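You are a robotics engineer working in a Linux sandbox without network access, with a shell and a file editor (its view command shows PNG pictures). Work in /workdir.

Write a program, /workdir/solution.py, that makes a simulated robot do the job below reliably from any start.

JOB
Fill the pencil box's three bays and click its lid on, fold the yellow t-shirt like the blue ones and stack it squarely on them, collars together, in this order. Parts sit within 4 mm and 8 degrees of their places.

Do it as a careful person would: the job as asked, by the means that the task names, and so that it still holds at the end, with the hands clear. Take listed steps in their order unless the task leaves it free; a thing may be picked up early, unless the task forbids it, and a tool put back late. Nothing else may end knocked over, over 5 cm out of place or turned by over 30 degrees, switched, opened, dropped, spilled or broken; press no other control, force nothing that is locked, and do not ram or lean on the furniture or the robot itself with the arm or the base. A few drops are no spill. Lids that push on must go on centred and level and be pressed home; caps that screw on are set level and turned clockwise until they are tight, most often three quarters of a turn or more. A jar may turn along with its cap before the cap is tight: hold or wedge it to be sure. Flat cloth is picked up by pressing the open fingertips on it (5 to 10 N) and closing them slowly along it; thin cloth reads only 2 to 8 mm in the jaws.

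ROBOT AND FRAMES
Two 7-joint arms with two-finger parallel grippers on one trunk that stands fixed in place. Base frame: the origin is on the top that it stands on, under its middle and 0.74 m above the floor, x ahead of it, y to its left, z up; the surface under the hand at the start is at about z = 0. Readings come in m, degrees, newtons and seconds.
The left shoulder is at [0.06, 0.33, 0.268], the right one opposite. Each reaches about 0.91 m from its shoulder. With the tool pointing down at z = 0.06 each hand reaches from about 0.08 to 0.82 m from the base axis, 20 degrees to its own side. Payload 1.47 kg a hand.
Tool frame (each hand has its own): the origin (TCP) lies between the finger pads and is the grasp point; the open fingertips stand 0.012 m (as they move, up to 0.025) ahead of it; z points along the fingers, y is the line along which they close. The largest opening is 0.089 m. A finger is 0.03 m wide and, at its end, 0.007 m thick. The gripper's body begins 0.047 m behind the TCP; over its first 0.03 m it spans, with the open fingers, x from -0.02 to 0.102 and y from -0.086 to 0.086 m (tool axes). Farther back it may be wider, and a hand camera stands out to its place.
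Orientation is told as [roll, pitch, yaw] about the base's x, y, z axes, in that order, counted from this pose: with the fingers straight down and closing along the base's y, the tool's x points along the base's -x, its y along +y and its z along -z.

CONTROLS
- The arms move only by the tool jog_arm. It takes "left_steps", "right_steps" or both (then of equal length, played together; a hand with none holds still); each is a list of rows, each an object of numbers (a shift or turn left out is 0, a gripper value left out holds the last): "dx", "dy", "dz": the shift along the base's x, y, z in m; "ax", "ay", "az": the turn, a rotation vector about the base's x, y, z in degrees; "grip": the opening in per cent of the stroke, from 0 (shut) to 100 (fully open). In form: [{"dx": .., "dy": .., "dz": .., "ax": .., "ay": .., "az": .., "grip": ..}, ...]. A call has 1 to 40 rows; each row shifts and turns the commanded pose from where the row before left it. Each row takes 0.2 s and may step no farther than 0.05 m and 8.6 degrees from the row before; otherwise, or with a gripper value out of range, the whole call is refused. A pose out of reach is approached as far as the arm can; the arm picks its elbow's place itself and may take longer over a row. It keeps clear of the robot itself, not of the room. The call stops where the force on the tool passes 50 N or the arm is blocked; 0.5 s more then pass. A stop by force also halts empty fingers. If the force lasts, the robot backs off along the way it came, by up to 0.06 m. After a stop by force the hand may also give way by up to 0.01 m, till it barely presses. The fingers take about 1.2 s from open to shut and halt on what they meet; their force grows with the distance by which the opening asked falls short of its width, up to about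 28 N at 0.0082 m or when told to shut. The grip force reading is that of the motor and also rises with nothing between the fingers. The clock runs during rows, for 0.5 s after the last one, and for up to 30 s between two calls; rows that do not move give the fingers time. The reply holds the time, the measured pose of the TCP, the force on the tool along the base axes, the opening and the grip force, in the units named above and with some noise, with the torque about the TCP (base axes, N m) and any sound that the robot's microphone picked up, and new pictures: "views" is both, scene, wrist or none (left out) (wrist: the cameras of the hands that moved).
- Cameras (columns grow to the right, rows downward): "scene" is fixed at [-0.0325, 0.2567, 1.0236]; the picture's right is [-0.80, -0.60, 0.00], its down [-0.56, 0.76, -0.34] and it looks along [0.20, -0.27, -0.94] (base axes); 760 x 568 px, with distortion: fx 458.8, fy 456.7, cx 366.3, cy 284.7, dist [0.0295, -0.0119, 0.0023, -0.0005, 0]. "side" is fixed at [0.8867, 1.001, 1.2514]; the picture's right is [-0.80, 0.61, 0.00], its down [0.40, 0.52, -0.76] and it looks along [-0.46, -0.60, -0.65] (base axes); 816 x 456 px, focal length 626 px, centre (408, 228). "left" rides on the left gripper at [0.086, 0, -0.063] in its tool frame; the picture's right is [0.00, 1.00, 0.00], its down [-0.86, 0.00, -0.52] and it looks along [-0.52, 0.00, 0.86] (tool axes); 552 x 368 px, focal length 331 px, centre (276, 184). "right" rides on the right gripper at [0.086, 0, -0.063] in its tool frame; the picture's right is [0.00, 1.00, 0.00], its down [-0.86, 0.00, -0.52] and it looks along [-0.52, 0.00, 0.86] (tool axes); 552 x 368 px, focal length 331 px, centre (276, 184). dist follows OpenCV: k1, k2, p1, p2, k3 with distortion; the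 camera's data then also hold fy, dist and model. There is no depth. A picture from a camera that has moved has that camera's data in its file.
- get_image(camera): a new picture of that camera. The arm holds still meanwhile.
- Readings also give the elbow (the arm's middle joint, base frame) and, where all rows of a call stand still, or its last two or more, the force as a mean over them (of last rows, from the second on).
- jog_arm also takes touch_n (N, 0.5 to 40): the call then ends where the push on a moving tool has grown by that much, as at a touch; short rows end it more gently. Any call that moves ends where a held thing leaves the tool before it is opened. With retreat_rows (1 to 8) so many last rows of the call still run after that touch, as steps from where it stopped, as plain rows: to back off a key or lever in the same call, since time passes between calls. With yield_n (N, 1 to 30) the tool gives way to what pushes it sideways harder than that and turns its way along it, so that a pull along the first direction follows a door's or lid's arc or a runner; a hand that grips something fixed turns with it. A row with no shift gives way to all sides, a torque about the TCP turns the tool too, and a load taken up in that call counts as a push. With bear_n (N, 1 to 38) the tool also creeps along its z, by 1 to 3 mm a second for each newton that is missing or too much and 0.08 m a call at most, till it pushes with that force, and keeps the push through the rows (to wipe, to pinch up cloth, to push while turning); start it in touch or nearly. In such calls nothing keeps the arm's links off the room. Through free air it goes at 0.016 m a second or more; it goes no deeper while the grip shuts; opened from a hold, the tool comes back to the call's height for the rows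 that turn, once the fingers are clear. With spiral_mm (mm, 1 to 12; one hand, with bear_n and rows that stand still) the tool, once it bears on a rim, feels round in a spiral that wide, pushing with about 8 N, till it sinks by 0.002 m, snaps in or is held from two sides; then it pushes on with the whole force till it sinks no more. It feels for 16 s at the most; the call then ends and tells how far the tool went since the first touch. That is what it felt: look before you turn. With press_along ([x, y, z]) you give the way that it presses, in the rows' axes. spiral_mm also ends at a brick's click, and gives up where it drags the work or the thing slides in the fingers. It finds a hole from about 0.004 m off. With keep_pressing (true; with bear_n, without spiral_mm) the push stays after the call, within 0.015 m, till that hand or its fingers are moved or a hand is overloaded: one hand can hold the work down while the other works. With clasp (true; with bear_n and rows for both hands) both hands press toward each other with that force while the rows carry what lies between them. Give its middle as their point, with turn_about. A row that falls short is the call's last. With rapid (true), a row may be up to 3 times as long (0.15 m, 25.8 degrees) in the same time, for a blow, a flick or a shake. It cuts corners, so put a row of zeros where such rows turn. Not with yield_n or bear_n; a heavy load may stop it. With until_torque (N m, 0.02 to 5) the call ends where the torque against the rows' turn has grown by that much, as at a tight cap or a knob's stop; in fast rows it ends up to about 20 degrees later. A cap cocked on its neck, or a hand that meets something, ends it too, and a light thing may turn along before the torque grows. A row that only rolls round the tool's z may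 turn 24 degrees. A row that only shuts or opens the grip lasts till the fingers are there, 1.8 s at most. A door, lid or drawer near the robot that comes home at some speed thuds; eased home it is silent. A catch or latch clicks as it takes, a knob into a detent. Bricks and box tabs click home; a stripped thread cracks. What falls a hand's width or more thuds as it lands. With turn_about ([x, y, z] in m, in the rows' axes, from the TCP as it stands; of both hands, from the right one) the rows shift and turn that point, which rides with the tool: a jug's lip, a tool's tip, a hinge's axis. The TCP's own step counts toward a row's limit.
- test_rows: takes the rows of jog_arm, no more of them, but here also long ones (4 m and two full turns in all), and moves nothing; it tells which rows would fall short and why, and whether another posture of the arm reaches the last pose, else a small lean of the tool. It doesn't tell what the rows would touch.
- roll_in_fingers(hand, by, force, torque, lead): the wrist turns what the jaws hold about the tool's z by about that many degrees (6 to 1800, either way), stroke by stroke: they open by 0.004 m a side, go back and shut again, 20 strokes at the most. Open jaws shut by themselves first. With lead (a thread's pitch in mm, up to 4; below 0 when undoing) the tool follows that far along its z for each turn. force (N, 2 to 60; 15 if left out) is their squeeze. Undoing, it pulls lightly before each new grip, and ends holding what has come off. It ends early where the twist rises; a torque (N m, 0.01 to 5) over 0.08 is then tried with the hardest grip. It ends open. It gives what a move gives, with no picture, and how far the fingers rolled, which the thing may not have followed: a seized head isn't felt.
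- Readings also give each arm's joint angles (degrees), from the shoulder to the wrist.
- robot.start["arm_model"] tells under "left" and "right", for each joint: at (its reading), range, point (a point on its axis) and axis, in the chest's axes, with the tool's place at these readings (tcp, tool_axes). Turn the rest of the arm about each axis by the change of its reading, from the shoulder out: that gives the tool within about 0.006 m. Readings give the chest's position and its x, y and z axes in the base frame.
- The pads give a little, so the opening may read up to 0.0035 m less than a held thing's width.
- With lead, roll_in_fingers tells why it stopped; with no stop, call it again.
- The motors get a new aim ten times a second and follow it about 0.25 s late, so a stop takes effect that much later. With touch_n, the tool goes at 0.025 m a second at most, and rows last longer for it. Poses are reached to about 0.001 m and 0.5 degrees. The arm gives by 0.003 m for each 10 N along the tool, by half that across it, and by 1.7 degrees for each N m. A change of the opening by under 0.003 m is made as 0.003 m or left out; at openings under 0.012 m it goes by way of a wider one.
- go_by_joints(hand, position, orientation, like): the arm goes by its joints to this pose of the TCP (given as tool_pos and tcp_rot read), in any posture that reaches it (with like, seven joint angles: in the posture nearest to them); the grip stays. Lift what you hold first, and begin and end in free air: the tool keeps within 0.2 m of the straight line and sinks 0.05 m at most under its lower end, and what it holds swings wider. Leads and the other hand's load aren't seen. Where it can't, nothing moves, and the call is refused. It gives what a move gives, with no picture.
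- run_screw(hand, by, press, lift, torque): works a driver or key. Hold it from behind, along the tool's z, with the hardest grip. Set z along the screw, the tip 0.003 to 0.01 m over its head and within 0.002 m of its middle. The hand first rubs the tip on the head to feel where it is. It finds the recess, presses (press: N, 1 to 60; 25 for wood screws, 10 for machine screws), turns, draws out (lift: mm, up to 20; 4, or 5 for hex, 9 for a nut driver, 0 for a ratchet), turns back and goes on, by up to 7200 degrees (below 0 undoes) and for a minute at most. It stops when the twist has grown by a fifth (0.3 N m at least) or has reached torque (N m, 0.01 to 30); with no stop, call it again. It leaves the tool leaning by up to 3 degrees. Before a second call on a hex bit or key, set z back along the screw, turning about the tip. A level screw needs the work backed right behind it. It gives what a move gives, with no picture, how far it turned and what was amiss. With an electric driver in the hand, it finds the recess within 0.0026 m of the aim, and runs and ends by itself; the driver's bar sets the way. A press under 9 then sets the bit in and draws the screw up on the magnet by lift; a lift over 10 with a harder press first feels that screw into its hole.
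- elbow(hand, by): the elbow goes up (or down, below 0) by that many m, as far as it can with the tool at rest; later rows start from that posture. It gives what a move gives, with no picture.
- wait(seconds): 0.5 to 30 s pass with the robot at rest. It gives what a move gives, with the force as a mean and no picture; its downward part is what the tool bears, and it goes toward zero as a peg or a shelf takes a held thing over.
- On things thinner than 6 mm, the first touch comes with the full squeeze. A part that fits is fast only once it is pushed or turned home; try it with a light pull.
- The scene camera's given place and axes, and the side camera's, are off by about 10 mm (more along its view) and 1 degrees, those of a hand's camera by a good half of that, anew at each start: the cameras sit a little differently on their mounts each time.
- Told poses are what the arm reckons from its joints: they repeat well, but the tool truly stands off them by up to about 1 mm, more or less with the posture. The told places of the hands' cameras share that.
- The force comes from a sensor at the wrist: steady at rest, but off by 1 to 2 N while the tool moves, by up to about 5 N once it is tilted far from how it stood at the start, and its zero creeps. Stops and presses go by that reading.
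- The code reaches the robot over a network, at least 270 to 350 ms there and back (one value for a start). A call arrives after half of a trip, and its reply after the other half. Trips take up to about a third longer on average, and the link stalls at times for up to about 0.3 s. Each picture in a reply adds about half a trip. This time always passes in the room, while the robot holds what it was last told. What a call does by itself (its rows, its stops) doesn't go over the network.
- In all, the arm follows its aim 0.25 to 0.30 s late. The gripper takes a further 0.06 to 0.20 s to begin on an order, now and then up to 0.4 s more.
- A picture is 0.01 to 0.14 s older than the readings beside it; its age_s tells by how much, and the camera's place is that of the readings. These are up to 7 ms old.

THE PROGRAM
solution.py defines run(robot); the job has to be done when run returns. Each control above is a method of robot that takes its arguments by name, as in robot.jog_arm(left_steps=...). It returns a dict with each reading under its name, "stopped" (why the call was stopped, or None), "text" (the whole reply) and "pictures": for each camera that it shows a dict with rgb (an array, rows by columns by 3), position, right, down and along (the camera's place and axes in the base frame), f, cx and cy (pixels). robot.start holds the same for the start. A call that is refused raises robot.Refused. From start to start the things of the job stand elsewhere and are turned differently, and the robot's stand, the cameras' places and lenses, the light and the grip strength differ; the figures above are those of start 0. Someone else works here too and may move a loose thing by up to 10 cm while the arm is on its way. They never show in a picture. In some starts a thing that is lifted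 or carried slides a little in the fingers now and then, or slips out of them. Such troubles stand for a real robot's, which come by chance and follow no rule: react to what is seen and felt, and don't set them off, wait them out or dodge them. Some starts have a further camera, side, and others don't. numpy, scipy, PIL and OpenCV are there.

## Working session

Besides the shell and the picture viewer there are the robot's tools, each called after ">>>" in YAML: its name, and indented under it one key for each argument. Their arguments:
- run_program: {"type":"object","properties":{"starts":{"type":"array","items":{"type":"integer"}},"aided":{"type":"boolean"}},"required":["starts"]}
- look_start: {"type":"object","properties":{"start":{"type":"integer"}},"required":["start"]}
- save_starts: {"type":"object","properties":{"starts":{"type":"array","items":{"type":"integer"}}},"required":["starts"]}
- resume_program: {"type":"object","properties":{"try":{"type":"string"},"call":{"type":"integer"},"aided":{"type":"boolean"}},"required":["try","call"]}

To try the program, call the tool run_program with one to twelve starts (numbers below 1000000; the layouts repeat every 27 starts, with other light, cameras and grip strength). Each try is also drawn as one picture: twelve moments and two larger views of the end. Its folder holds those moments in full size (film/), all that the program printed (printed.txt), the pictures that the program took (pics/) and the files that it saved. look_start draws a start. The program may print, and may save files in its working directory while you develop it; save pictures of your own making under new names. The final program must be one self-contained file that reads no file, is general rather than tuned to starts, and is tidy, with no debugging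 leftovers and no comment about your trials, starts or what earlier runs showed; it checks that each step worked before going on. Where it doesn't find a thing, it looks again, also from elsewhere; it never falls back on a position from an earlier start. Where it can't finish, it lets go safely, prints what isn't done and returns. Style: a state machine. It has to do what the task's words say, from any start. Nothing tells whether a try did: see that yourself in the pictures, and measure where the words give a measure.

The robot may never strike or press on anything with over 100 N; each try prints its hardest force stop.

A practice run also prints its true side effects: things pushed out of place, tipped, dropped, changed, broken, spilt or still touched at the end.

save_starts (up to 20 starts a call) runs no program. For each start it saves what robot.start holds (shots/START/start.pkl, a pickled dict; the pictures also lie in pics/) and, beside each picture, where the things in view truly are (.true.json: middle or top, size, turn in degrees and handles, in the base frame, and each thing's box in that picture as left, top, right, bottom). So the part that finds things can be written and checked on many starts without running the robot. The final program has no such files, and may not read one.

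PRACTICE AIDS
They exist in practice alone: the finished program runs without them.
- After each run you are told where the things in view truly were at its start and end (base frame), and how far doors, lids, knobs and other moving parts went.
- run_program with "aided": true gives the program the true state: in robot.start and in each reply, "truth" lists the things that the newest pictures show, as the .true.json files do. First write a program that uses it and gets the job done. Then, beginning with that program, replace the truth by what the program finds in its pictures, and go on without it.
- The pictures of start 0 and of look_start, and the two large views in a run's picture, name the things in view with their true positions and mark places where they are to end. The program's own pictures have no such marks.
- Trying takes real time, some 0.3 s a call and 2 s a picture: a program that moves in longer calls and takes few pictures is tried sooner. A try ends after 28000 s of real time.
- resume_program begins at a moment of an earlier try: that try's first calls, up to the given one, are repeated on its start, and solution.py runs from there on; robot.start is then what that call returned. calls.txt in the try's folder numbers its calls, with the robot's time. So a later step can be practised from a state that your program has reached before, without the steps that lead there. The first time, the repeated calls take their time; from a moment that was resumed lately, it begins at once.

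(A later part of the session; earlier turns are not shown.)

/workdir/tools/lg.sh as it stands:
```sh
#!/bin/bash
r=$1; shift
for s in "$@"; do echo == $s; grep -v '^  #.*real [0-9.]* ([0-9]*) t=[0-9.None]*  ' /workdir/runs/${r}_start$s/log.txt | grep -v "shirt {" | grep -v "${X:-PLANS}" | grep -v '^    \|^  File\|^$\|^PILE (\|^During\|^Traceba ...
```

>>> run_program:
  starts: [1,33,23,4,11,5,0,21,22,12,13,26]
  aided: true

```text
start 1: the program ran to its end; ended at 636 s after 340 calls; force stops 0; side effects: none; picture: runs/022_start1/film.png
truly, at the start (base frame, m): pencil box middle [0.292, 0.092, 0.007], turned 159.0 degrees; flat highlighter middle [0.244, -0.025, 0.014], turned 135.0 degrees; small glue stick middle [0.234, -0.085, 0.016], turned 135.0 degrees; school eraser middle [0.393, -0.113, 0.008], turned -132.0 degrees; pencil box lid middle [0.166, -0.102, 0.019], turned 135.0 degrees; yellow t-shirt middle [-0.073, 0.165, 0.032], its own corners (two of the hem, then the upper outer ends) [[-0.01, 0.213, 0.001], [-0.065, 0.166, 0.001], [-0.169, 0.219, 0.001], [0.015, 0.132, 0.001]], the middle of its top edge [-0.155, 0.137, 0.005], 21% lying open; school things board middle [0.202, -0.067, 0.006], turned 135.0 degrees
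truly, at the end (base frame, m): pencil box middle [0.295, 0.091, 0.007], turned 159.0 degrees; flat highlighter middle [0.291, 0.079, 0.012], turned 159.0 degrees; small glue stick middle [0.322, 0.093, 0.014], turned 159.0 degrees; school eraser middle [0.261, 0.116, 0.012], turned 159.0 degrees; pencil box lid middle [0.295, 0.091, 0.017], turned 159.0 degrees; yellow t-shirt middle [-0.275, 0.525, 0.061], its own corners (two of the hem, then the upper outer ends) [[-0.32, 0.46, 0.06], [-0.341, 0.486, 0.059], [-0.277, 0.494, 0.078], [-0.263, 0.467, 0.057]], the middle of its top edge [-0.344, 0.451, 0.047], 26% lying open; folded t-shirt middle [-0.259, 0.546, 0.037], turned 138.0 degrees; folded t-shirt middle [-0.274, 0.522, 0.016], turned 135.0 degrees; shirt board middle [-0.278, 0.518, 0.003], turned 136.0 degrees
truly, parts that move: pedal bin lid turns from 0 (shut) to 94 (open) degrees: -0 at the start, -0 to -0 on the way, -0 at the end
Done.

start 33: the program ran to its end; ended at 604 s after 322 calls; force stops 0; side effects: none; picture: runs/022_start33/film.png
truly, at the start (base frame, m): pencil box middle [0.326, 0.038, 0.007], turned 130.0 degrees; flat highlighter middle [0.15, 0.045, 0.008], turned -108.0 degrees; small glue stick middle [0.269, -0.12, 0.016], turned 135.0 degrees; school eraser middle [0.343, -0.112, 0.014], turned -114.0 degrees; pencil box lid middle [0.202, -0.138, 0.019], turned 135.0 degrees; yellow t-shirt middle [-0.004, 0.153, 0.032], its own corners (two of the hem, then the upper outer ends) [[0.059, 0.202, 0.001], [0.004, 0.154, 0.001], [-0.101, 0.204, 0.001], [0.086, 0.122, 0.001]], the middle of its top edge [-0.085, 0.123, 0.005], 20% lying open; school things board middle [0.237, -0.102,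 0.006], turned 135.0 degrees
truly, at the end (base frame, m): pencil box middle [0.332, 0.039, 0.007], turned 130.0 degrees; flat highlighter middle [0.322, 0.031, 0.012], turned -50.0 degrees; small glue stick middle [0.358, 0.029, 0.014], turned 130.0 degrees; school eraser middle [0.316, 0.078, 0.012], turned -51.0 degrees; pencil box lid middle [0.332, 0.039, 0.017], turned 129.0 degrees; yellow t-shirt middle [-0.221, 0.499, 0.06], its own corners (two of the hem, then the upper outer ends) [[-0.286, 0.442, 0.061], [-0.297, 0.476, 0.054], [-0.227, 0.446, 0.074], [-0.177, 0.433, 0.048]], the middle of its top edge [-0.307, 0.431, 0.048], 27% lying open; folded t-shirt middle [-0.223, 0.507, 0.037], turned 123.0 degrees; folded t-shirt middle [-0.238, 0.496, 0.016], turned 120.0 degrees; shirt board middle [-0.235, 0.493, 0.003], turned 122.0 degrees
Done.

start 23: the program ran to its end; ended at 726 s after 391 calls; force stops 0; side effects: none; picture: runs/022_start23/film.png
truly, at the start (base frame, m): pencil box middle [0.306, 0.086, 0.007], turned 133.0 degrees; flat highlighter middle [0.245, -0.026, 0.014], turned 130.0 degrees; small glue stick middle [0.229, -0.085, 0.016], turned 130.0 degrees; school eraser middle [0.102, 0.02, 0.008], turned 62.0 degrees; pencil box lid middle [0.161, -0.096, 0.019], turned 130.0 degrees; yellow t-shirt middle [-0.056, 0.167, 0.032], its own corners (two of the hem, then the upper outer ends) [[0.008, 0.213, 0.001], [-0.049, 0.167, 0.001], [-0.151, 0.223, 0.001], [0.031, 0.132, 0.001]], the middle of its top edge [-0.139, 0.14, 0.005], 21% lying open; school things board middle [0.199, -0.064, 0.006], turned 130.0 degrees
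truly, at the end (base frame, m): pencil box middle [0.309, 0.084, 0.007], turned 133.0 degrees; flat highlighter middle [0.301, 0.076, 0.012], turned 133.0 degrees; small glue stick middle [0.335, 0.075, 0.014], turned 133.0 degrees; school eraser middle [0.29, 0.123, 0.012], turned -47.0 degrees; pencil box lid middle [0.309, 0.084, 0.017], turned 133.0 degrees; yellow t-shirt middle [-0.261, 0.525, 0.061], its own corners (two of the hem, then the upper outer ends) [[-0.31, 0.466, 0.056], [-0.354, 0.508, 0.064], [-0.251, 0.489, 0.073], [-0.258, 0.51, 0.057]], the middle of its top edge [-0.304, 0.428, 0.049], 27% lying open; folded t-shirt middle [-0.268, 0.531, 0.037], turned 141.0 degrees; folded t-shirt middle [-0.274, 0.512, 0.016], turned 139.0 degrees; shirt board middle [-0.272, 0.519, 0.003], turned 140.0 degrees
Done.

start 4: the program ran to its end; ended at 747 s after 450 calls; force stops 0; side effects: none; picture: runs/022_start4/film.png
truly, at the start (base frame, m): pencil box middle [0.295, 0.096, 0.007], turned 136.0 degrees; flat highlighter middle [0.244, -0.025, 0.014], turned 135.0 degrees; small glue stick middle [0.234, -0.085, 0.016], turned 135.0 degrees; school eraser middle [0.335, -0.057, 0.011], turned -130.0 degrees; pencil box lid middle [0.166, -0.103, 0.019], turned 135.0 degrees; yellow t-shirt middle [-0.043, 0.179, 0.032], its own corners (two of the hem, then the upper outer ends) [[0.013, 0.235, 0.001], [-0.035, 0.181, 0.001], [-0.145, 0.22, 0.001], [0.049, 0.158, 0.001]], the middle of its top edge [-0.121, 0.141, 0.005], 21% lying open; school things board middle [0.202, -0.067, 0.006], turned 135.0 degrees
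truly, at the end (base frame, m): pencil box middle [0.312, 0.128, 0.007], turned 151.0 degrees; flat highlighter middle [0.322, 0.014, 0.014], turned 137.0 degrees; small glue stick middle [0.317, -0.017, 0.016], turned 139.0 degrees; school eraser middle [0.283, 0.158, 0.012], turned 151.0 degrees; pencil box lid middle [0.247, -0.04, 0.019], turned 139.0 degrees; yellow t-shirt middle [-0.043, 0.179, 0.032], its own corners (two of the hem, then the upper outer ends) [[0.013, 0.235, 0.001], [-0.035, 0.181, 0.001], [-0.145, 0.22, 0.001], [0.049, 0.158, 0.001]], the middle of its top edge [-0.121, 0.141, 0.005], 21% lying open; school things board middle [0.282, -0.004, 0.006], turned 139.0 degrees
Not done: fill the pencil box; click its lid on; fold the yellow t-shirt; stack it squarely on the blue ones (fill: something is in the way of the fingers at the glue stick).

start 11: the program ran to its end; ended at 823 s after 450 calls; force stops 0; side effects: none; picture: runs/022_start11/film.png
truly, at the start (base frame, m): pencil box middle [0.406, -0.031, 0.007], turned 135.0 degrees; flat highlighter middle [0.445, 0.031, 0.008], turned -38.0 degrees; small glue stick middle [0.304, -0.155, 0.016], turned 135.0 degrees; school eraser middle [0.227, 0.051, 0.008], turned -73.0 degrees; pencil box lid middle [0.237, -0.173, 0.019], turned 135.0 degrees; yellow t-shirt middle [0.04, 0.119, 0.032], its own corners (two of the hem, then the upper outer ends) [[0.096, 0.175, 0.001], [0.047, 0.121, 0.001], [-0.062, 0.16, 0.001], [0.132, 0.098, 0.001]], the middle of its top edge [-0.038, 0.08, 0.005], 21% lying open; school things board middle [0.272, -0.138, 0.006], turned 135.0 degrees
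truly, at the end (base frame, m): pencil box middle [0.412, -0.027, 0.007], turned 135.0 degrees; flat highlighter middle [0.403, -0.035, 0.012], turned -45.0 degrees; small glue stick middle [0.438, -0.034, 0.014], turned 135.0 degrees; school eraser middle [0.391, 0.01, 0.012], turned -45.0 degrees; pencil box lid middle [0.412, -0.027, 0.017], turned 135.0 degrees; yellow t-shirt middle [-0.198, 0.474, 0.061], its own corners (two of the hem, then the upper outer ends) [[-0.253, 0.413, 0.057], [-0.263, 0.437, 0.057], [-0.209, 0.445, 0.064], [-0.157, 0.43, 0.062]], the middle of its top edge [-0.25, 0.384, 0.041], 26% lying open; folded t-shirt middle [-0.19, 0.493, 0.037], turned 144.0 degrees; folded t-shirt middle [-0.199, 0.465, 0.016], turned 142.0 degrees; shirt board middle [-0.204, 0.467, 0.003], turned 143.0 degrees
Done.

start 5: the program ran to its end; ended at 626 s after 337 calls; force stops 0; side effects: none; picture: runs/022_start5/film.png
truly, at the start (base frame, m): pencil box middle [0.331, 0.006, 0.007], turned 127.0 degrees; flat highlighter middle [0.281, -0.071, 0.014], turned 130.0 degrees; small glue stick middle [0.265, -0.13, 0.016], turned 130.0 degrees; school eraser middle [0.477, -0.009, 0.008], turned 132.0 degrees; pencil box lid middle [0.197, -0.142, 0.019], turned 130.0 degrees; yellow t-shirt middle [-0.071, 0.142, 0.032], its own corners (two of the hem, then the upper outer ends) [[-0.004, 0.185, 0.001], [-0.063, 0.143, 0.001], [-0.162, 0.204, 0.001], [0.015, 0.102, 0.001]], the middle of its top edge [-0.155, 0.121, 0.005], 20% lying open; school things board middle [0.235, -0.109, 0.006], turned 130.0 degrees
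truly, at the end (base frame, m): pencil box middle [0.337, 0.004, 0.007], turned 127.0 degrees; flat highlighter middle [0.328, -0.004, 0.012], turned 127.0 degrees; small glue stick middle [0.361, -0.008, 0.014], turned 126.0 degrees; school eraser middle [0.322, 0.044, 0.012], turned 127.0 degrees; pencil box lid middle [0.337, 0.004, 0.017], turned 127.0 degrees; yellow t-shirt middle [-0.253, 0.487, 0.061], its own corners (two of the hem, then the upper outer ends) [[-0.274, 0.394, 0.06], [-0.319, 0.45, 0.056], [-0.256, 0.462, 0.072], [-0.262, 0.433, 0.057]], the middle of its top edge [-0.322, 0.406, 0.049], 25% lying open; folded t-shirt middle [-0.258, 0.487, 0.037], turned 135.0 degrees; folded t-shirt middle [-0.265, 0.476, 0.016], turned 133.0 degrees; shirt board middle [-0.261, 0.477, 0.003], turned 134.0 degrees
truly, parts that move: pedal bin lid turns from 0 (shut) to 94 (open) degrees: -0 at the start, -0 to -0 on the way, -0 at the end
Done.

start 0: the program ran to its end; ended at 431 s after 295 calls; force stops 0; side effects: none; picture: runs/022_start0/film.png
truly, at the start (base frame, m): pencil box middle [0.347, -0.022, 0.007], turned 134.0 degrees; flat highlighter middle [0.23, -0.311, 0.008], turned -16.0 degrees; small glue stick middle [0.304, -0.155, 0.016], turned 135.0 degrees; school eraser middle [0.422, -0.204, 0.008], turned 176.0 degrees; pencil box lid middle [0.237, -0.173, 0.019], turned 135.0 degrees; yellow t-shirt middle [0.015, 0.129, 0.032], its own corners (two of the hem, then the upper outer ends) [[0.068, 0.188, 0.001], [0.022, 0.131, 0.001], [-0.089, 0.164, 0.001], [0.108, 0.113, 0.001]], the middle of its top edge [-0.061, 0.086, 0.005], 20% lying open; school things board middle [0.272, -0.138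, 0.006], turned 135.0 degrees
truly, at the end (base frame, m): pencil box middle [0.347, -0.022, 0.007], turned 134.0 degrees; flat highlighter middle [0.23, -0.311, 0.008], turned -16.0 degrees; small glue stick middle [0.304, -0.155, 0.016], turned 135.0 degrees; school eraser middle [0.422, -0.204, 0.008], turned 176.0 degrees; pencil box lid middle [0.237, -0.173, 0.019], turned 135.0 degrees; yellow t-shirt middle [0.015, 0.129, 0.032], its own corners (two of the hem, then the upper outer ends) [[0.068, 0.188, 0.001], [0.022, 0.131, 0.001], [-0.089, 0.164, 0.001], [0.108, 0.113, 0.001]], the middle of its top edge [-0.061, 0.086, 0.005], 20% lying open; school things board middle [0.272, -0.138, 0.006], turned 135.0 degrees
Not done: fill the pencil box; click its lid on; fold the yellow t-shirt; stack it squarely on the blue ones (fill: the eraser is no longer where it was).

start 21: the program ran to its end; ended at 894 s after 482 calls; force stops 0; side effects: none; picture: runs/022_start21/film.png
truly, at the start (base frame, m): pencil box middle [0.335, 0.045, 0.007], turned 148.0 degrees; flat highlighter middle [0.239, -0.021, 0.014], turned 136.0 degrees; small glue stick middle [0.229, -0.081, 0.016], turned 136.0 degrees; school eraser middle [0.175, -0.296, 0.008], turned 168.0 degrees; pencil box lid middle [0.162, -0.1, 0.019], turned 136.0 degrees; yellow t-shirt middle [-0.068, 0.156, 0.032], its own corners (two of the hem, then the upper outer ends) [[-0.001, 0.198, 0.001], [-0.061, 0.157, 0.001], [-0.159, 0.22, 0.001], [0.017, 0.115, 0.001]], the middle of its top edge [-0.153, 0.137, 0.005], 20% lying open; school things board middle [0.197, -0.064, 0.006], turned 136.0 degrees
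truly, at the end (base frame, m): pencil box middle [0.339, 0.043, 0.007], turned 146.0 degrees; flat highlighter middle [0.332, 0.033, 0.012], turned 146.0 degrees; small glue stick middle [0.366, 0.04, 0.014], turned 146.0 degrees; school eraser middle [0.312, 0.076, 0.012], turned 146.0 degrees; pencil box lid middle [0.339, 0.043, 0.017], turned 146.0 degrees; yellow t-shirt middle [-0.276, 0.552, 0.061], its own corners (two of the hem, then the upper outer ends) [[-0.311, 0.469, 0.057], [-0.347, 0.505, 0.058], [-0.336, 0.603, 0.066], [-0.24, 0.507, 0.056]], the middle of its top edge [-0.341, 0.476, 0.05], 25% lying open; folded t-shirt middle [-0.265, 0.57, 0.037], turned 142.0 degrees; folded t-shirt middle [-0.28, 0.539, 0.016], turned 139.0 degrees; shirt board middle [-0.28, 0.543, 0.003], turned 140.0 degrees
Done.

start 22: the program ran to its end; ended at 661 s after 359 calls; force stops 0; side effects: none; picture: runs/022_start22/film.png
truly, at the start (base frame, m): pencil box middle [0.274, 0.063, 0.007], turned 143.0 degrees; flat highlighter middle [0.244, -0.025, 0.014], turned 135.0 degrees; small glue stick middle [0.234, -0.085, 0.016], turned 135.0 degrees; school eraser middle [0.136, -0.196, 0.008], turned 115.0 degrees; pencil box lid middle [0.166, -0.103, 0.019], turned 135.0 degrees; yellow t-shirt middle [-0.09, 0.168, 0.032], its own corners (two of the hem, then the upper outer ends) [[-0.042, 0.232, 0.001], [-0.082, 0.172, 0.001], [-0.197, 0.193, 0.001], [0.005, 0.162, 0.001]], the middle of its top edge [-0.161, 0.119, 0.005], 20% lying open; school things board middle [0.202, -0.067, 0.006], turned 135.0 degrees
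truly, at the end (base frame, m): pencil box middle [0.278, 0.065, 0.007], turned 143.0 degrees; flat highlighter middle [0.27, 0.055, 0.012], turned 143.0 degrees; small glue stick middle [0.305, 0.061, 0.014], turned 143.0 degrees; school eraser middle [0.253, 0.099, 0.012], turned 143.0 degrees; pencil box lid middle [0.278, 0.065, 0.017], turned 143.0 degrees; yellow t-shirt middle [-0.27, 0.528, 0.06], its own corners (two of the hem, then the upper outer ends) [[-0.332, 0.474, 0.057], [-0.327, 0.49, 0.059], [-0.289, 0.472, 0.073], [-0.199, 0.479, 0.054]], the middle of its top edge [-0.348, 0.449, 0.048], 26% lying open; folded t-shirt middle [-0.273, 0.536, 0.037], turned 129.0 degrees; folded t-shirt middle [-0.288, 0.526, 0.016], turned 126.0 degrees; shirt board middle [-0.281, 0.523, 0.003], turned 127.0 degrees
Done.

start 12: the program ran to its end; ended at 621 s after 341 calls; force stops 0; side effects: none; picture: runs/022_start12/film.png
truly, at the start (base frame, m): pencil box middle [0.257, 0.474, 0.007], turned -124.0 degrees; flat highlighter middle [0.314, 0.384, 0.014], turned -140.0 degrees; small glue stick middle [0.373, 0.369, 0.016], turned -140.0 degrees; school eraser middle [0.117, 0.459, 0.008], turned -4.0 degrees; pencil box lid middle [0.385, 0.3, 0.019], turned -140.0 degrees; yellow t-shirt middle [0.143, 0.033, 0.032], its own corners (two of the hem, then the upper outer ends) [[0.103, 0.102, 0.001], [0.143, 0.041, 0.001], [0.079, -0.056, 0.001], [0.186, 0.118, 0.001]], the middle of its top edge [0.162, -0.052, 0.005], 20% lying open
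truly, at the end (base frame, m): pencil box middle [0.252, 0.478, 0.007], turned -123.0 degrees; flat highlighter middle [0.263, 0.471, 0.012], turned -123.0 degrees; small glue stick middle [0.256, 0.504, 0.014], turned -123.0 degrees; school eraser middle [0.22, 0.452, 0.012], turned 57.0 degrees; pencil box lid middle [0.252, 0.478, 0.017], turned -123.0 degrees; yellow t-shirt middle [-0.238, -0.13, 0.06], its own corners (two of the hem, then the upper outer ends) [[-0.168, -0.156, 0.057], [-0.209, -0.214, 0.06], [-0.204, -0.134, 0.063], [-0.195, -0.099, 0.06]], the middle of its top edge [-0.15, -0.177, 0.037], 28% lying open; school things board middle [0.349, 0.33, 0.006], turned -141.0 degrees; folded t-shirt middle [-0.255, -0.124, 0.037], turned -118.0 degrees; folded t-shirt middle [-0.229, -0.129, 0.016], turned -120.0 degrees; shirt board middle [-0.23, -0.131, 0.003], turned -118.0 degrees
Done.

start 13: the program ran to its end; ended at 650 s after 359 calls; force stops 0; side effects: none; picture: runs/022_start13/film.png
truly, at the start (base frame, m): pencil box middle [0.199, 0.456, 0.007], turned -115.0 degrees; flat highlighter middle [0.308, 0.385, 0.014], turned -135.0 degrees; small glue stick middle [0.368, 0.375, 0.016], turned -135.0 degrees; school eraser middle [0.346, 0.17, 0.008], turned -163.0 degrees; pencil box lid middle [0.385, 0.308, 0.019], turned -135.0 degrees; yellow t-shirt middle [0.135, 0.065, 0.032], its own corners (two of the hem, then the upper outer ends) [[0.088, 0.13, 0.001], [0.134, 0.073, 0.001], [0.078, -0.029, 0.001], [0.17, 0.153, 0.001]], the middle of its top edge [0.161, -0.018, 0.005], 21% lying open; school things board middle [0.35, 0.343, 0.006], turned -135.0 degrees
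truly, at the end (base frame, m): pencil box middle [0.2, 0.458, 0.007], turned -115.0 degrees; flat highlighter middle [0.211, 0.452, 0.012], turned -115.0 degrees; small glue stick middle [0.199, 0.485, 0.014], turned -115.0 degrees; school eraser middle [0.173, 0.426, 0.012], turned 65.0 degrees; pencil box lid middle [0.2, 0.458, 0.017], turned 65.0 degrees; yellow t-shirt middle [-0.255, -0.132, 0.06], its own corners (two of the hem, then the upper outer ends) [[-0.161, -0.164, 0.056], [-0.253, -0.207, 0.063], [-0.223, -0.15, 0.067], [-0.202, -0.1, 0.057]], the middle of its top edge [-0.186, -0.21, 0.04], 27% lying open; school things board middle [0.351, 0.342, 0.006], turned -135.0 degrees; folded t-shirt middle [-0.272, -0.127, 0.037], turned -140.0 degrees; folded t-shirt middle [-0.258, -0.143, 0.016], turned -142.0 degrees; shirt board middle [-0.254, -0.14, 0.003], turned -140.0 degrees
Done.

start 26: the program ran to its end; ended at 619 s after 334 calls; force stops 0; side effects: none; picture: runs/022_start26/film.png
truly, at the start (base frame, m): pencil box middle [0.293, 0.501, 0.007], turned -150.0 degrees; flat highlighter middle [0.204, 0.523, 0.008], turned 40.0 degrees; small glue stick middle [0.438, 0.446, 0.016], turned -135.0 degrees; school eraser middle [0.6, 0.401, 0.008], turned 77.0 degrees; pencil box lid middle [0.456, 0.378, 0.019], turned -135.0 degrees; yellow t-shirt middle [0.208, 0.117, 0.032], its own corners (two of the hem, then the upper outer ends) [[0.156, 0.177, 0.001], [0.207, 0.125, 0.001], [0.159, 0.018, 0.001], [0.236, 0.207, 0.001]], the middle of its top edge [0.24, 0.036, 0.005], 20% lying open
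truly, at the end (base frame, m): pencil box middle [0.294, 0.504, 0.007], turned -150.0 degrees; flat highlighter middle [0.3, 0.494, 0.012], turned 30.0 degrees; small glue stick middle [0.308, 0.528, 0.014], turned -150.0 degrees; school eraser middle [0.253, 0.494, 0.012], turned 30.0 degrees; pencil box lid middle [0.294, 0.504, 0.017], turned -150.0 degrees; yellow t-shirt middle [-0.189, -0.061, 0.061], its own corners (two of the hem, then the upper outer ends) [[-0.108, -0.073, 0.054], [-0.167, -0.136, 0.061], [-0.138, -0.077, 0.067], [-0.159, -0.012, 0.062]], the middle of its top edge [-0.107, -0.13, 0.045], 26% lying open; folded t-shirt middle [-0.2, -0.06, 0.037], turned -134.0 degrees; folded t-shirt middle [-0.181, -0.071, 0.016], turned -136.0 degrees; shirt board middle [-0.181, -0.07, 0.003], turned -135.0 degrees; school things board middle [0.421, 0.413, 0.006], turned -135.0 degrees
Done.
```

```bash
cd /workdir; X='PLANS\|^STATE\|^BENCH\|^VAR' tools/lg.sh 022 4 0 | uniq -c; for s in 1 33 23 11 5 21 22 12 13 26; do echo "== $s"; grep "^SETBACK\|^ERROR\|^TOP\|^LIDTOP\|^HEARD\|^MISP" runs/022_start$s/log.txt | cut -c1-130 | tr '\n' ';'; echo; done
```

```text
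      1 == 4
      1   #1 get_image real 1.3 (1) t=None 
      1   #2 get_image real 1.5 (3) t=None 
      1   #3 get_image real 2.3 (5) t=None 
      1   #7 get_image real 1.1 (18) t=None 
      1   #10 get_image real 1.3 (26) t=None 
      1   #13 get_image real 1.3 (31) t=None 
      1   #16 get_image real 1.2 (41) t=None 
      1   #19 get_image real 2.1 (47) t=None 
      1   #24 get_image real 1.1 (59) t=None 
      1   #27 get_image real 1.1 (64) t=None 
      1   #31 get_image real 1.5 (76) t=None 
      1   #34 get_image real 1.9 (82) t=None 
      1   #38 get_image real 1.1 (94) t=None 
      1   #43 get_image real 1.9 (107) t=None 
      1   #48 get_image real 1.6 (114) t=None 
      1   #60 get_image real 1.3 (141) t=None 
      1   #69 jog_arm real 3.3 (162) t=116.4 stopped in row 8 (left hand): the force on the tool changed by as much as was asked; the c ('l', [0.274, 0.134, 0.045], [-0.1, 0.2, 0.9], 0.018)
      1   #74 jog_arm real 3.8 (174) t=124.9 stopped in row 6 (left hand): the force on the tool changed by as much as was asked; the c ('l', [0.273, 0.134, 0.053], [0.1, 0.1, 0.3], 0.0)
      1 TOP 0.028
      1 SETBACK fill the eraser does not lie down in its bay
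      1   #78 get_image real 0.9 (183) t=None 
      1   #83 get_image real 1.0 (192) t=None 
      1   #88 get_image real 1.0 (200) t=None 
      1 SETBACK fill the eraser is no longer where it was
      1   #92 get_image real 1.0 (208) t=None 
      1   #99 get_image real 1.0 (221) t=None 
      1   #106 get_image real 1.0 (232) t=None 
      1 SETBACK fill the eraser is no longer where it was
      1   #110 get_image real 1.1 (240) t=None 
      1   #117 get_image real 1.1 (255) t=None 
      1   #124 get_image real 0.9 (266) t=None 
      1 SETBACK fill the eraser is no longer where it was
      1   #128 get_image real 0.7 (273) t=None 
      1   #134 get_image real 1.5 (285) t=None 
      1   #141 get_image real 1.0 (295) t=None 
      1   #144 jog_arm real 3.9 (305) t=248.8 stopped in row 17 (right hand): the force on the tool changed by as much as was asked; the ('r', [0.275, 0.135, 0.052], [-0.3, -0.7, 1.0], 0.0)
      1 TOP 0.027
      1   #155 jog_arm real 6.2 (327) t=269.0 stopped in row 20 (right hand): the force on the tool changed by as much as was asked; the ('r', [0.188, 0.098, 0.039], [0.6, -0.8, 0.8], 0.018)
      1   #160 get_image real 1.0 (336) t=None 
      1   #163 get_image real 1.0 (340) t=None 
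      1   #168 get_image real 1.6 (347) t=None 
      1   #180 get_image real 1.1 (366) t=None 
      1   #187 jog_arm real 2.7 (380) t=316.1 stopped in row 7 (right hand): the force on the tool changed by as much as was asked; the  ('r', [0.276, 0.135, 0.046], [0.2, 0.0, -0.2], 0.018)
      1   #192 jog_arm real 2.8 (389) t=323.3 stopped in row 6 (right hand): the force on the tool changed by as much as was asked; the  ('r', [0.274, 0.136, 0.047], [-0.2, -0.3, 0.7], 0.018)
      1   #197 jog_arm real 3.2 (398) t=329.9 stopped in row 7 (right hand): the force on the tool changed by as much as was asked; the  ('r', [0.277, 0.135, 0.046], [0.2, -0.2, 0.1], 0.018)
      1   #202 jog_arm real 5.0 (409) t=337.9 stopped in row 14 (right hand): the force on the tool changed by as much as was asked; the ('r', [0.275, 0.135, 0.039], [-0.1, -0.1, 0.3], 0.018)
      1   #207 jog_arm real 3.4 (420) t=347.6 stopped in row 12 (right hand): the force on the tool changed by as much as was asked; the ('r', [0.275, 0.135, 0.044], [-0.2, -0.3, 0.8], 0.0)
      1 TOP 0.019
      1   #213 get_image real 1.0 (434) t=None 
      1   #218 get_image real 1.1 (445) t=None 
      1   #222 get_image real 1.3 (453) t=None 
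      1   #227 jog_arm real 2.8 (463) t=381.1 stopped in row 7 (left hand): the force on the tool changed by as much as was asked; the c ('l', [0.232, -0.084, 0.046], [-0.4, 0.1, 0.6], 0.026)
      1 SETBACK fill something is in the way of the fingers at the glue stick
      1   #231 get_image real 1.2 (470) t=None 
      1   #235 jog_arm real 3.8 (481) t=396.4 stopped in row 12 (left hand): the force on the tool changed by as much as was asked; the  ('l', [0.232, -0.085, 0.049], [-0.5, -0.1, 0.3], 0.0)
      1   #240 get_image real 1.2 (492) t=None 
      1   #244 get_image real 1.0 (501) t=None 
      1   #248 get_image real 1.1 (511) t=None 
      1   #253 jog_arm real 2.9 (519) t=426.7 stopped in row 7 (left hand): the force on the tool changed by as much as was asked; the c ('l', [0.254, -0.105, 0.046], [-0.4, 0.2, 0.5], 0.026)
      1 SETBACK fill something is in the way of the fingers at the glue stick
      1   #257 get_image real 1.0 (527) t=None 
      1   #262 jog_arm real 4.3 (541) t=444.3 stopped in row 12 (left hand): the force on the tool changed by as much as was asked; the  ('l', [0.253, -0.105, 0.049], [-0.1, -0.1, 0.3], 0.0)
      1   #267 get_image real 1.1 (552) t=None 
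      1   #271 get_image real 1.1 (561) t=None 
      1   #277 get_image real 1.0 (571) t=None 
      1   #280 jog_arm real 5.1 (580) t=477.0 stopped in row 20 (right hand): the force on the tool changed by as much as was asked; the ('r', [0.280, -0.131, 0.049], [-0.1, -0.3, 0.1], 0.0)
      1 TOP 0.024
      1   #286 jog_arm real 2.4 (589) t=485.7 stopped in row 7 (right hand): the force on the tool changed by as much as was asked; the  ('r', [0.280, -0.130, 0.046], [-0.6, -0.1, 0.5], 0.030)
      1 SETBACK fill something is in the way of the fingers at the glue stick
      1   #290 get_image real 1.1 (597) t=None 
      1   #294 jog_arm real 3.3 (606) t=501.1 stopped in row 11 (right hand): the force on the tool changed by as much as was asked; the ('r', [0.281, -0.131, 0.049], [-0.5, 0.0, -0.1], 0.0)
      1   #299 get_image real 1.1 (617) t=None 
      1   #302 get_image real 1.1 (621) t=None 
      1   #308 get_image real 1.2 (632) t=None 
      1   #313 jog_arm real 1.9 (639) t=529.6 stopped in row 6 (right hand): the force on the tool changed by as much as was asked; the  ('r', [0.289, -0.163, 0.046], [-0.7, -0.3, 0.3], 0.027)
      1 SETBACK fill something is in the way of the fingers at the glue stick
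      1   #317 get_image real 1.1 (646) t=None 
      1   #321 jog_arm real 3.4 (656) t=544.6 stopped in row 11 (right hand): the force on the tool changed by as much as was asked; the ('r', [0.289, -0.164, 0.049], [0.2, -0.4, 0.0], 0.0)
      1   #326 get_image real 1.0 (666) t=None 
      1   #329 get_image real 1.0 (670) t=None 
      1   #334 get_image real 1.0 (677) t=None 
      1   #339 jog_arm real 1.9 (685) t=571.2 stopped in row 5 (right hand): the force on the tool changed by as much as was asked; the  ('r', [0.311, -0.143, 0.046], [-0.4, -0.4, 1.7], 0.027)
      1 SETBACK fill something is in the way of the fingers at the glue stick
      1   #343 get_image real 1.5 (693) t=None 
      1   #347 jog_arm real 3.3 (703) t=586.5 stopped in row 10 (right hand): the force on the tool changed by as much as was asked; the ('r', [0.311, -0.143, 0.049], [-0.5, 0.1, 0.3], 0.0)
      1   #352 get_image real 1.3 (713) t=None 
      1   #355 get_image real 1.3 (718) t=None 
      1   #358 get_image real 1.2 (724) t=None 
      1   #363 jog_arm real 2.2 (733) t=610.5 stopped in row 6 (right hand): the force on the tool changed by as much as was asked; the  ('r', [0.335, -0.120, 0.046], [0.1, -0.1, 0.5], 0.027)
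      1 SETBACK fill something is in the way of the fingers at the glue stick
      1   #367 get_image real 1.1 (740) t=None 
      1   #371 jog_arm real 3.5 (750) t=625.5 stopped in row 11 (right hand): the force on the tool changed by as much as was asked; the ('r', [0.335, -0.119, 0.049], [0.1, -0.1, 0.8], 0.0)
      1   #376 get_image real 1.1 (760) t=None 
      1   #379 get_image real 1.4 (765) t=None 
      1   #384 get_image real 1.0 (772) t=None 
      1   #387 jog_arm real 2.4 (778) t=648.6 stopped in row 5 (right hand): the force on the tool changed by as much as was asked; the  ('r', [0.344, -0.087, 0.047], [0.2, -0.4, 0.8], 0.026)
      1 SETBACK fill something is in the way of the fingers at the glue stick
      1   #391 get_image real 1.0 (784) t=None 
      1   #395 jog_arm real 2.9 (792) t=662.7 stopped in row 10 (right hand): the force on the tool changed by as much as was asked; the ('r', [0.343, -0.087, 0.049], [-0.8, 0.1, 0.1], 0.0)
      1   #400 get_image real 1.2 (802) t=None 
      1   #403 get_image real 2.0 (807) t=None 
      1   #408 get_image real 0.9 (814) t=None 
      1   #413 jog_arm real 2.2 (822) t=689.4 stopped in row 6 (right hand): the force on the tool changed by as much as was asked; the  ('r', [0.367, -0.063, 0.047], [-0.1, -0.6, 0.2], 0.026)
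      1 SETBACK fill something is in the way of the fingers at the glue stick
      1   #417 get_image real 1.1 (829) t=None 
      1   #422 jog_arm real 3.6 (840) t=705.6 stopped in row 11 (right hand): the force on the tool changed by as much as was asked; the ('r', [0.367, -0.064, 0.049], [0.0, -0.7, 0.4], 0.0)
      1   #427 get_image real 1.3 (852) t=None 
      1   #430 get_image real 1.2 (857) t=None 
      1   #435 get_image real 1.2 (864) t=None 
      1   #440 jog_arm real 1.9 (871) t=730.0 stopped in row 5 (right hand): the force on the tool changed by as much as was asked; the  ('r', [0.344, -0.039, 0.046], [-0.3, -0.7, 0.4], 0.027)
      1 SETBACK fill something is in the way of the fingers at the glue stick
      1   #444 get_image real 1.2 (878) t=None 
      1   #448 jog_arm real 3.2 (886) t=744.1 stopped in row 11 (right hand): the force on the tool changed by as much as was asked; the ('r', [0.344, -0.039, 0.049], [0.0, -0.5, 0.7], 0.0)
      1 == 0
      1   #1 get_image real 1.4 (1) t=None 
      1   #2 get_image real 1.5 (3) t=None 
      1   #3 get_image real 2.4 (5) t=None 
      1   #7 get_image real 1.1 (15) t=None 
      1   #11 get_image real 1.2 (29) t=None 
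      1   #15 get_image real 1.1 (38) t=None 
      1   #18 get_image real 1.2 (48) t=None 
      1   #21 get_image real 2.0 (54) t=None 
      1   #26 get_image real 1.1 (68) t=None 
      1   #30 get_image real 1.5 (76) t=None 
      1   #33 get_image real 1.2 (86) t=None 
      1   #36 get_image real 1.2 (91) t=None 
      1   #39 get_image real 1.3 (98) t=None 
      1   #42 get_image real 1.1 (102) t=None 
      1   #47 get_image real 1.1 (111) t=None 
      1 SETBACK fill the eraser is no longer where it was
      1   #50 get_image real 1.1 (118) t=None 
      1   #53 get_image real 2.1 (124) t=None 
      1   #58 get_image real 1.1 (134) t=None 
      1 SETBACK fill the eraser is no longer where it was
      1   #61 get_image real 1.1 (140) t=None 
      1   #64 get_image real 1.2 (145) t=None 
      1   #69 get_image real 1.1 (154) t=None 
      1 SETBACK fill the eraser is no longer where it was
      1   #72 get_image real 1.1 (161) t=None 
      1   #75 get_image real 1.1 (165) t=None 
      1   #80 get_image real 1.1 (174) t=None 
      1 SETBACK fill the eraser is no longer where it was
      1   #83 get_image real 0.8 (180) t=None 
      1   #86 get_image real 0.9 (183) t=None 
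      1   #91 get_image real 0.9 (191) t=None 
      1 SETBACK fill the eraser is no longer where it was
      1   #94 get_image real 1.4 (195) t=None 
      1   #97 get_image real 0.9 (199) t=None 
      1   #102 get_image real 0.9 (207) t=None 
      1 SETBACK fill the eraser is no longer where it was
      1   #105 get_image real 1.0 (211) t=None 
      1   #108 get_image real 0.7 (216) t=None 
      1   #113 get_image real 0.9 (223) t=None 
      1 SETBACK fill the eraser is no longer where it was
      1   #116 get_image real 0.8 (228) t=None 
      1   #119 get_image real 1.0 (231) t=None 
      1   #124 get_image real 0.9 (239) t=None 
      1 SETBACK fill the eraser is no longer where it was
      1   #127 get_image real 1.0 (245) t=None 
      1   #130 get_image real 1.8 (249) t=None 
      1   #135 get_image real 0.9 (257) t=None 
      1 SETBACK fill the eraser is no longer where it was
      1   #138 get_image real 0.8 (262) t=None 
      1   #141 get_image real 1.0 (267) t=None 
      1   #146 get_image real 1.4 (273) t=None 
      1 SETBACK fill the eraser is no longer where it was
      1   #149 get_image real 0.9 (279) t=None 
      1   #152 get_image real 1.0 (282) t=None 
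      1   #157 get_image real 0.9 (290) t=None 
      1 SETBACK fill the eraser is no longer where it was
      1   #160 get_image real 0.9 (297) t=None 
      1   #163 get_image real 1.0 (301) t=None 
      1   #168 get_image real 0.9 (309) t=None 
      1 SETBACK fill the eraser is no longer where it was
      1   #171 get_image real 0.8 (313) t=None 
      1   #174 get_image real 0.9 (317) t=None 
      1   #179 get_image real 0.9 (325) t=None 
      1 SETBACK fill the eraser is no longer where it was
      1   #182 get_image real 0.8 (330) t=None 
      1   #185 get_image real 0.9 (333) t=None 
      1   #188 get_image real 0.9 (339) t=None 
      1 SETBACK fill the eraser is no longer where it was
      1   #191 get_image real 1.0 (344) t=None 
      1   #194 get_image real 0.9 (348) t=None 
      1   #199 get_image real 0.8 (356) t=None 
      1 SETBACK fill the eraser is no longer where it was
      1   #202 get_image real 0.8 (361) t=None 
      1   #205 get_image real 1.0 (365) t=None 
      1   #210 get_image real 1.4 (373) t=None 
      1 SETBACK fill the eraser is no longer where it was
      1   #213 get_image real 0.9 (378) t=None 
      1   #216 get_image real 1.0 (382) t=None 
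      1   #221 get_image real 0.9 (388) t=None 
      1 SETBACK fill the eraser is no longer where it was
      1   #224 get_image real 0.8 (394) t=None 
      1   #227 get_image real 1.0 (398) t=None 
      1   #232 get_image real 1.0 (405) t=None 
      1 SETBACK fill the eraser is no longer where it was
      1   #235 get_image real 0.9 (410) t=None 
      1   #238 get_image real 0.8 (415) t=None 
      1   #243 get_image real 1.0 (422) t=None 
      1 SETBACK fill the eraser is no longer where it was
      1   #246 get_image real 1.0 (427) t=None 
      1   #249 get_image real 0.9 (431) t=None 
      1   #253 get_image real 0.9 (438) t=None 
      1 SETBACK fill the eraser is no longer where it was
      1   #256 get_image real 1.0 (444) t=None 
      1   #259 get_image real 1.2 (448) t=None 
      1   #262 get_image real 1.1 (454) t=None 
      1 SETBACK fill the eraser is no longer where it was
      1   #265 get_image real 1.4 (460) t=None 
      1   #268 get_image real 1.0 (464) t=None 
      1   #273 get_image real 1.0 (472) t=None 
      1 SETBACK fill the eraser is no longer where it was
      1   #276 get_image real 1.0 (478) t=None 
      1   #279 get_image real 1.0 (482) t=None 
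      1   #284 get_image real 0.9 (490) t=None 
      1 SETBACK fill the eraser is no longer where it was
      1   #287 get_image real 1.0 (495) t=None 
      1   #290 get_image real 1.2 (500) t=None 
      1   #295 get_image real 1.1 (508) t=None 
      1 SETBACK fill the eraser is no longer where it was
== 1
TOP 0.0193;TOP 0.0225;TOP 0.0193;MISPLACED set();HEARD 197 snap;LIDTOP 0.0293;
== 33
TOP 0.0191;TOP 0.0222;TOP 0.0191;MISPLACED set();HEARD 195 snap;LIDTOP 0.0291;
== 23
SETBACK fill the eraser is not properly in the fingers;SETBACK fill the eraser is no longer where it was;TOP 0.0194;TOP 0.0225;TOP 0.0196;MISPLACED set();HEARD 239 snap;LIDTOP 0.0297;
== 11
SETBACK fill stopped in row 5 (right hand): the held thing left the tool; the commanded pose is now the measured one;SETBACK fill the eraser is no longer where it was;TOP 0.0191;TOP 0.0220;SETBACK fill stopped in row 5 (left hand): the held thing left the tool; the commanded pose is now the measured one;SETBACK fill stopped (left hand): the held thing left the tool; the commanded pose is now the measured one;SETBACK fill the highlighter is not properly in the fingers;SETBACK fill the highlighter is no longer where it was;TOP 0.0193;MISPLACED set();SETBACK cover stopped in row 5 (left hand): the held thing left the tool; the commanded pose is now the measured one;MISPLACED set();SETBACK cover the lid is no longer where it was;MISPLACED set();HEARD 304 snap;LIDTOP 0.0293;
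== 5
TOP 0.0196;TOP 0.0226;TOP 0.0194;MISPLACED set();HEARD 208 snap;LIDTOP 0.0295;
== 21
SETBACK fill the eraser is no longer where it was;TOP 0.0191;TOP 0.0224;TOP 0.0192;MISPLACED set();SETBACK cover the lid did not go into its place;MISPLACED set();HEARD 293 snap;LIDTOP 0.0295;SETBACK fold_half the fingers took no cloth;SETBACK fold_half the fingers took no cloth;
== 22
TOP 0.0190;TOP 0.0222;SETBACK fill something is in the way of the fingers at the highlighter;SETBACK fill the highlighter is no longer where it was;TOP 0.0191;MISPLACED set();HEARD 229 snap;LIDTOP 0.0292;
== 12
TOP 0.0197;TOP 0.0224;TOP 0.0194;MISPLACED set();HEARD 197 snap;LIDTOP 0.0293;
== 13
TOP 0.0196;TOP 0.0222;TOP 0.0191;MISPLACED set();HEARD 218 snap;LIDTOP 0.0297;
== 26
TOP 0.0194;TOP 0.0224;TOP 0.0193;MISPLACED set();HEARD 187 snap;LIDTOP 0.0294;
```

```bash
cd /workdir && rm -f view/a.png && python tools/stage.py view/a.png 250 7 022 FLAT:0:0.3:0.004,FLAT:-1:0.3:0.004,HALF:0:0.24:0.008,PACKET:0:0.16:0.012,ONPILE:0:0.16:0.055,ONPILE:1:0.16:0.055,ONPILE:2:0.16:0.055 1 33 23 11 5; for s in 1 33 23 11 5 21 22 12 13 26; do echo "== $s"; grep "^VARIANT\|^ONPILE\|^TUG" runs/022_start$s/log.txt | cut -c1-130;  grep -m1 "^PACKET" runs/022_start$s/log.txt; done
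```

```text
== 1
VARIANT [(0.13, 0.1), (0.04, 0.07)] 0.5
ONPILE 0.001 (0.000, 0.001, -0.4) [0.215 0.197]
PACKET (-0.436, 0.222, 134.5) [0.222 0.19 ] 0.929 True
== 33
VARIANT [(0.13, 0.085), (0.06, 0.066)] 0.5
ONPILE 0.011 (-0.007, 0.003, 2.1) [0.219 0.188]
PACKET (-0.440, 0.204, 140.7) [0.225 0.19 ] 0.912 True
== 23
VARIANT [(0.13, 0.1), (0.0, 0.1)] 0.5
ONPILE 0.017 (0.002, 0.008, 4.4) [0.217 0.182]
TUG [ 0.058 -0.069] [ 0.049 -0.087]
ONPILE 0.013 (0.003, -0.011, -1.0) [0.216 0.185]
TUG [0.057 0.07 ] [0.053 0.088]
ONPILE 0.011 (0.007, 0.001, 2.6) [0.218 0.186]
PACKET (-0.434, 0.210, 142.3) [0.221 0.185] 0.970 True
== 11
VARIANT [(0.13, 0.085), (0.06, 0.066)] 0.75
ONPILE 0.014 (-0.003, -0.006, -4.3) [0.21  0.186]
TUG [0.055 0.071] [0.052 0.087]
ONPILE 0.004 (0.000, 0.001, -1.7) [0.213 0.186]
PACKET (-0.411, 0.230, 147.5) [0.219 0.182] 0.981 True
== 5
VARIANT [(0.13, 0.1), (0.0, 0.1)] 0.75
ONPILE 0.008 (0.000, 0.002, 2.9) [0.222 0.184]
PACKET (-0.423, 0.224, 142.5) [0.225 0.181] 0.926 True
== 21
VARIANT [(0.13, 0.085), (0.06, 0.066)] 0.5
ONPILE 0.020 (0.001, 0.010, 5.4) [0.211 0.173]
TUG [ 0.056 -0.065] [ 0.047 -0.085]
ONPILE 0.008 (0.002, -0.007, 0.6) [0.21  0.177]
PACKET (-0.419, 0.215, 139.9) [0.219 0.175] 0.944 True
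== 22
VARIANT [(0.13, 0.1), (0.0, 0.1)] 0.5
ONPILE 0.008 (0.000, 0.003, 2.4) [0.221 0.179]
PACKET (-0.434, 0.200, 143.4) [0.228 0.174] 0.957 True
== 12
VARIANT [(0.13, 0.1), (0.04, 0.07)] 0.5
ONPILE 0.013 (0.006, -0.006, -3.4) [0.218 0.195]
TUG [0.058 0.075] [0.047 0.09 ]
ONPILE 0.007 (0.004, 0.003, -1.5) [0.213 0.198]
PACKET (0.462, 0.086, 37.3) [0.224 0.194] 0.971 True
== 13
VARIANT [(0.13, 0.085), (0.06, 0.066)] 0.5
ONPILE 0.019 (0.001, -0.009, -5.2) [0.212 0.187]
TUG [0.056 0.072] [0.047 0.091]
ONPILE 0.005 (0.004, 0.004, -0.4) [0.21  0.193]
PACKET (0.460, 0.085, 36.7) [0.222 0.182] 0.978 True
== 26
VARIANT [(0.13, 0.1), (0.0, 0.1)] 0.5
ONPILE 0.003 (-0.001, -0.000, 0.9) [0.213 0.187]
PACKET (0.452, 0.092, 22.5) [0.228 0.184] 0.962 True
```

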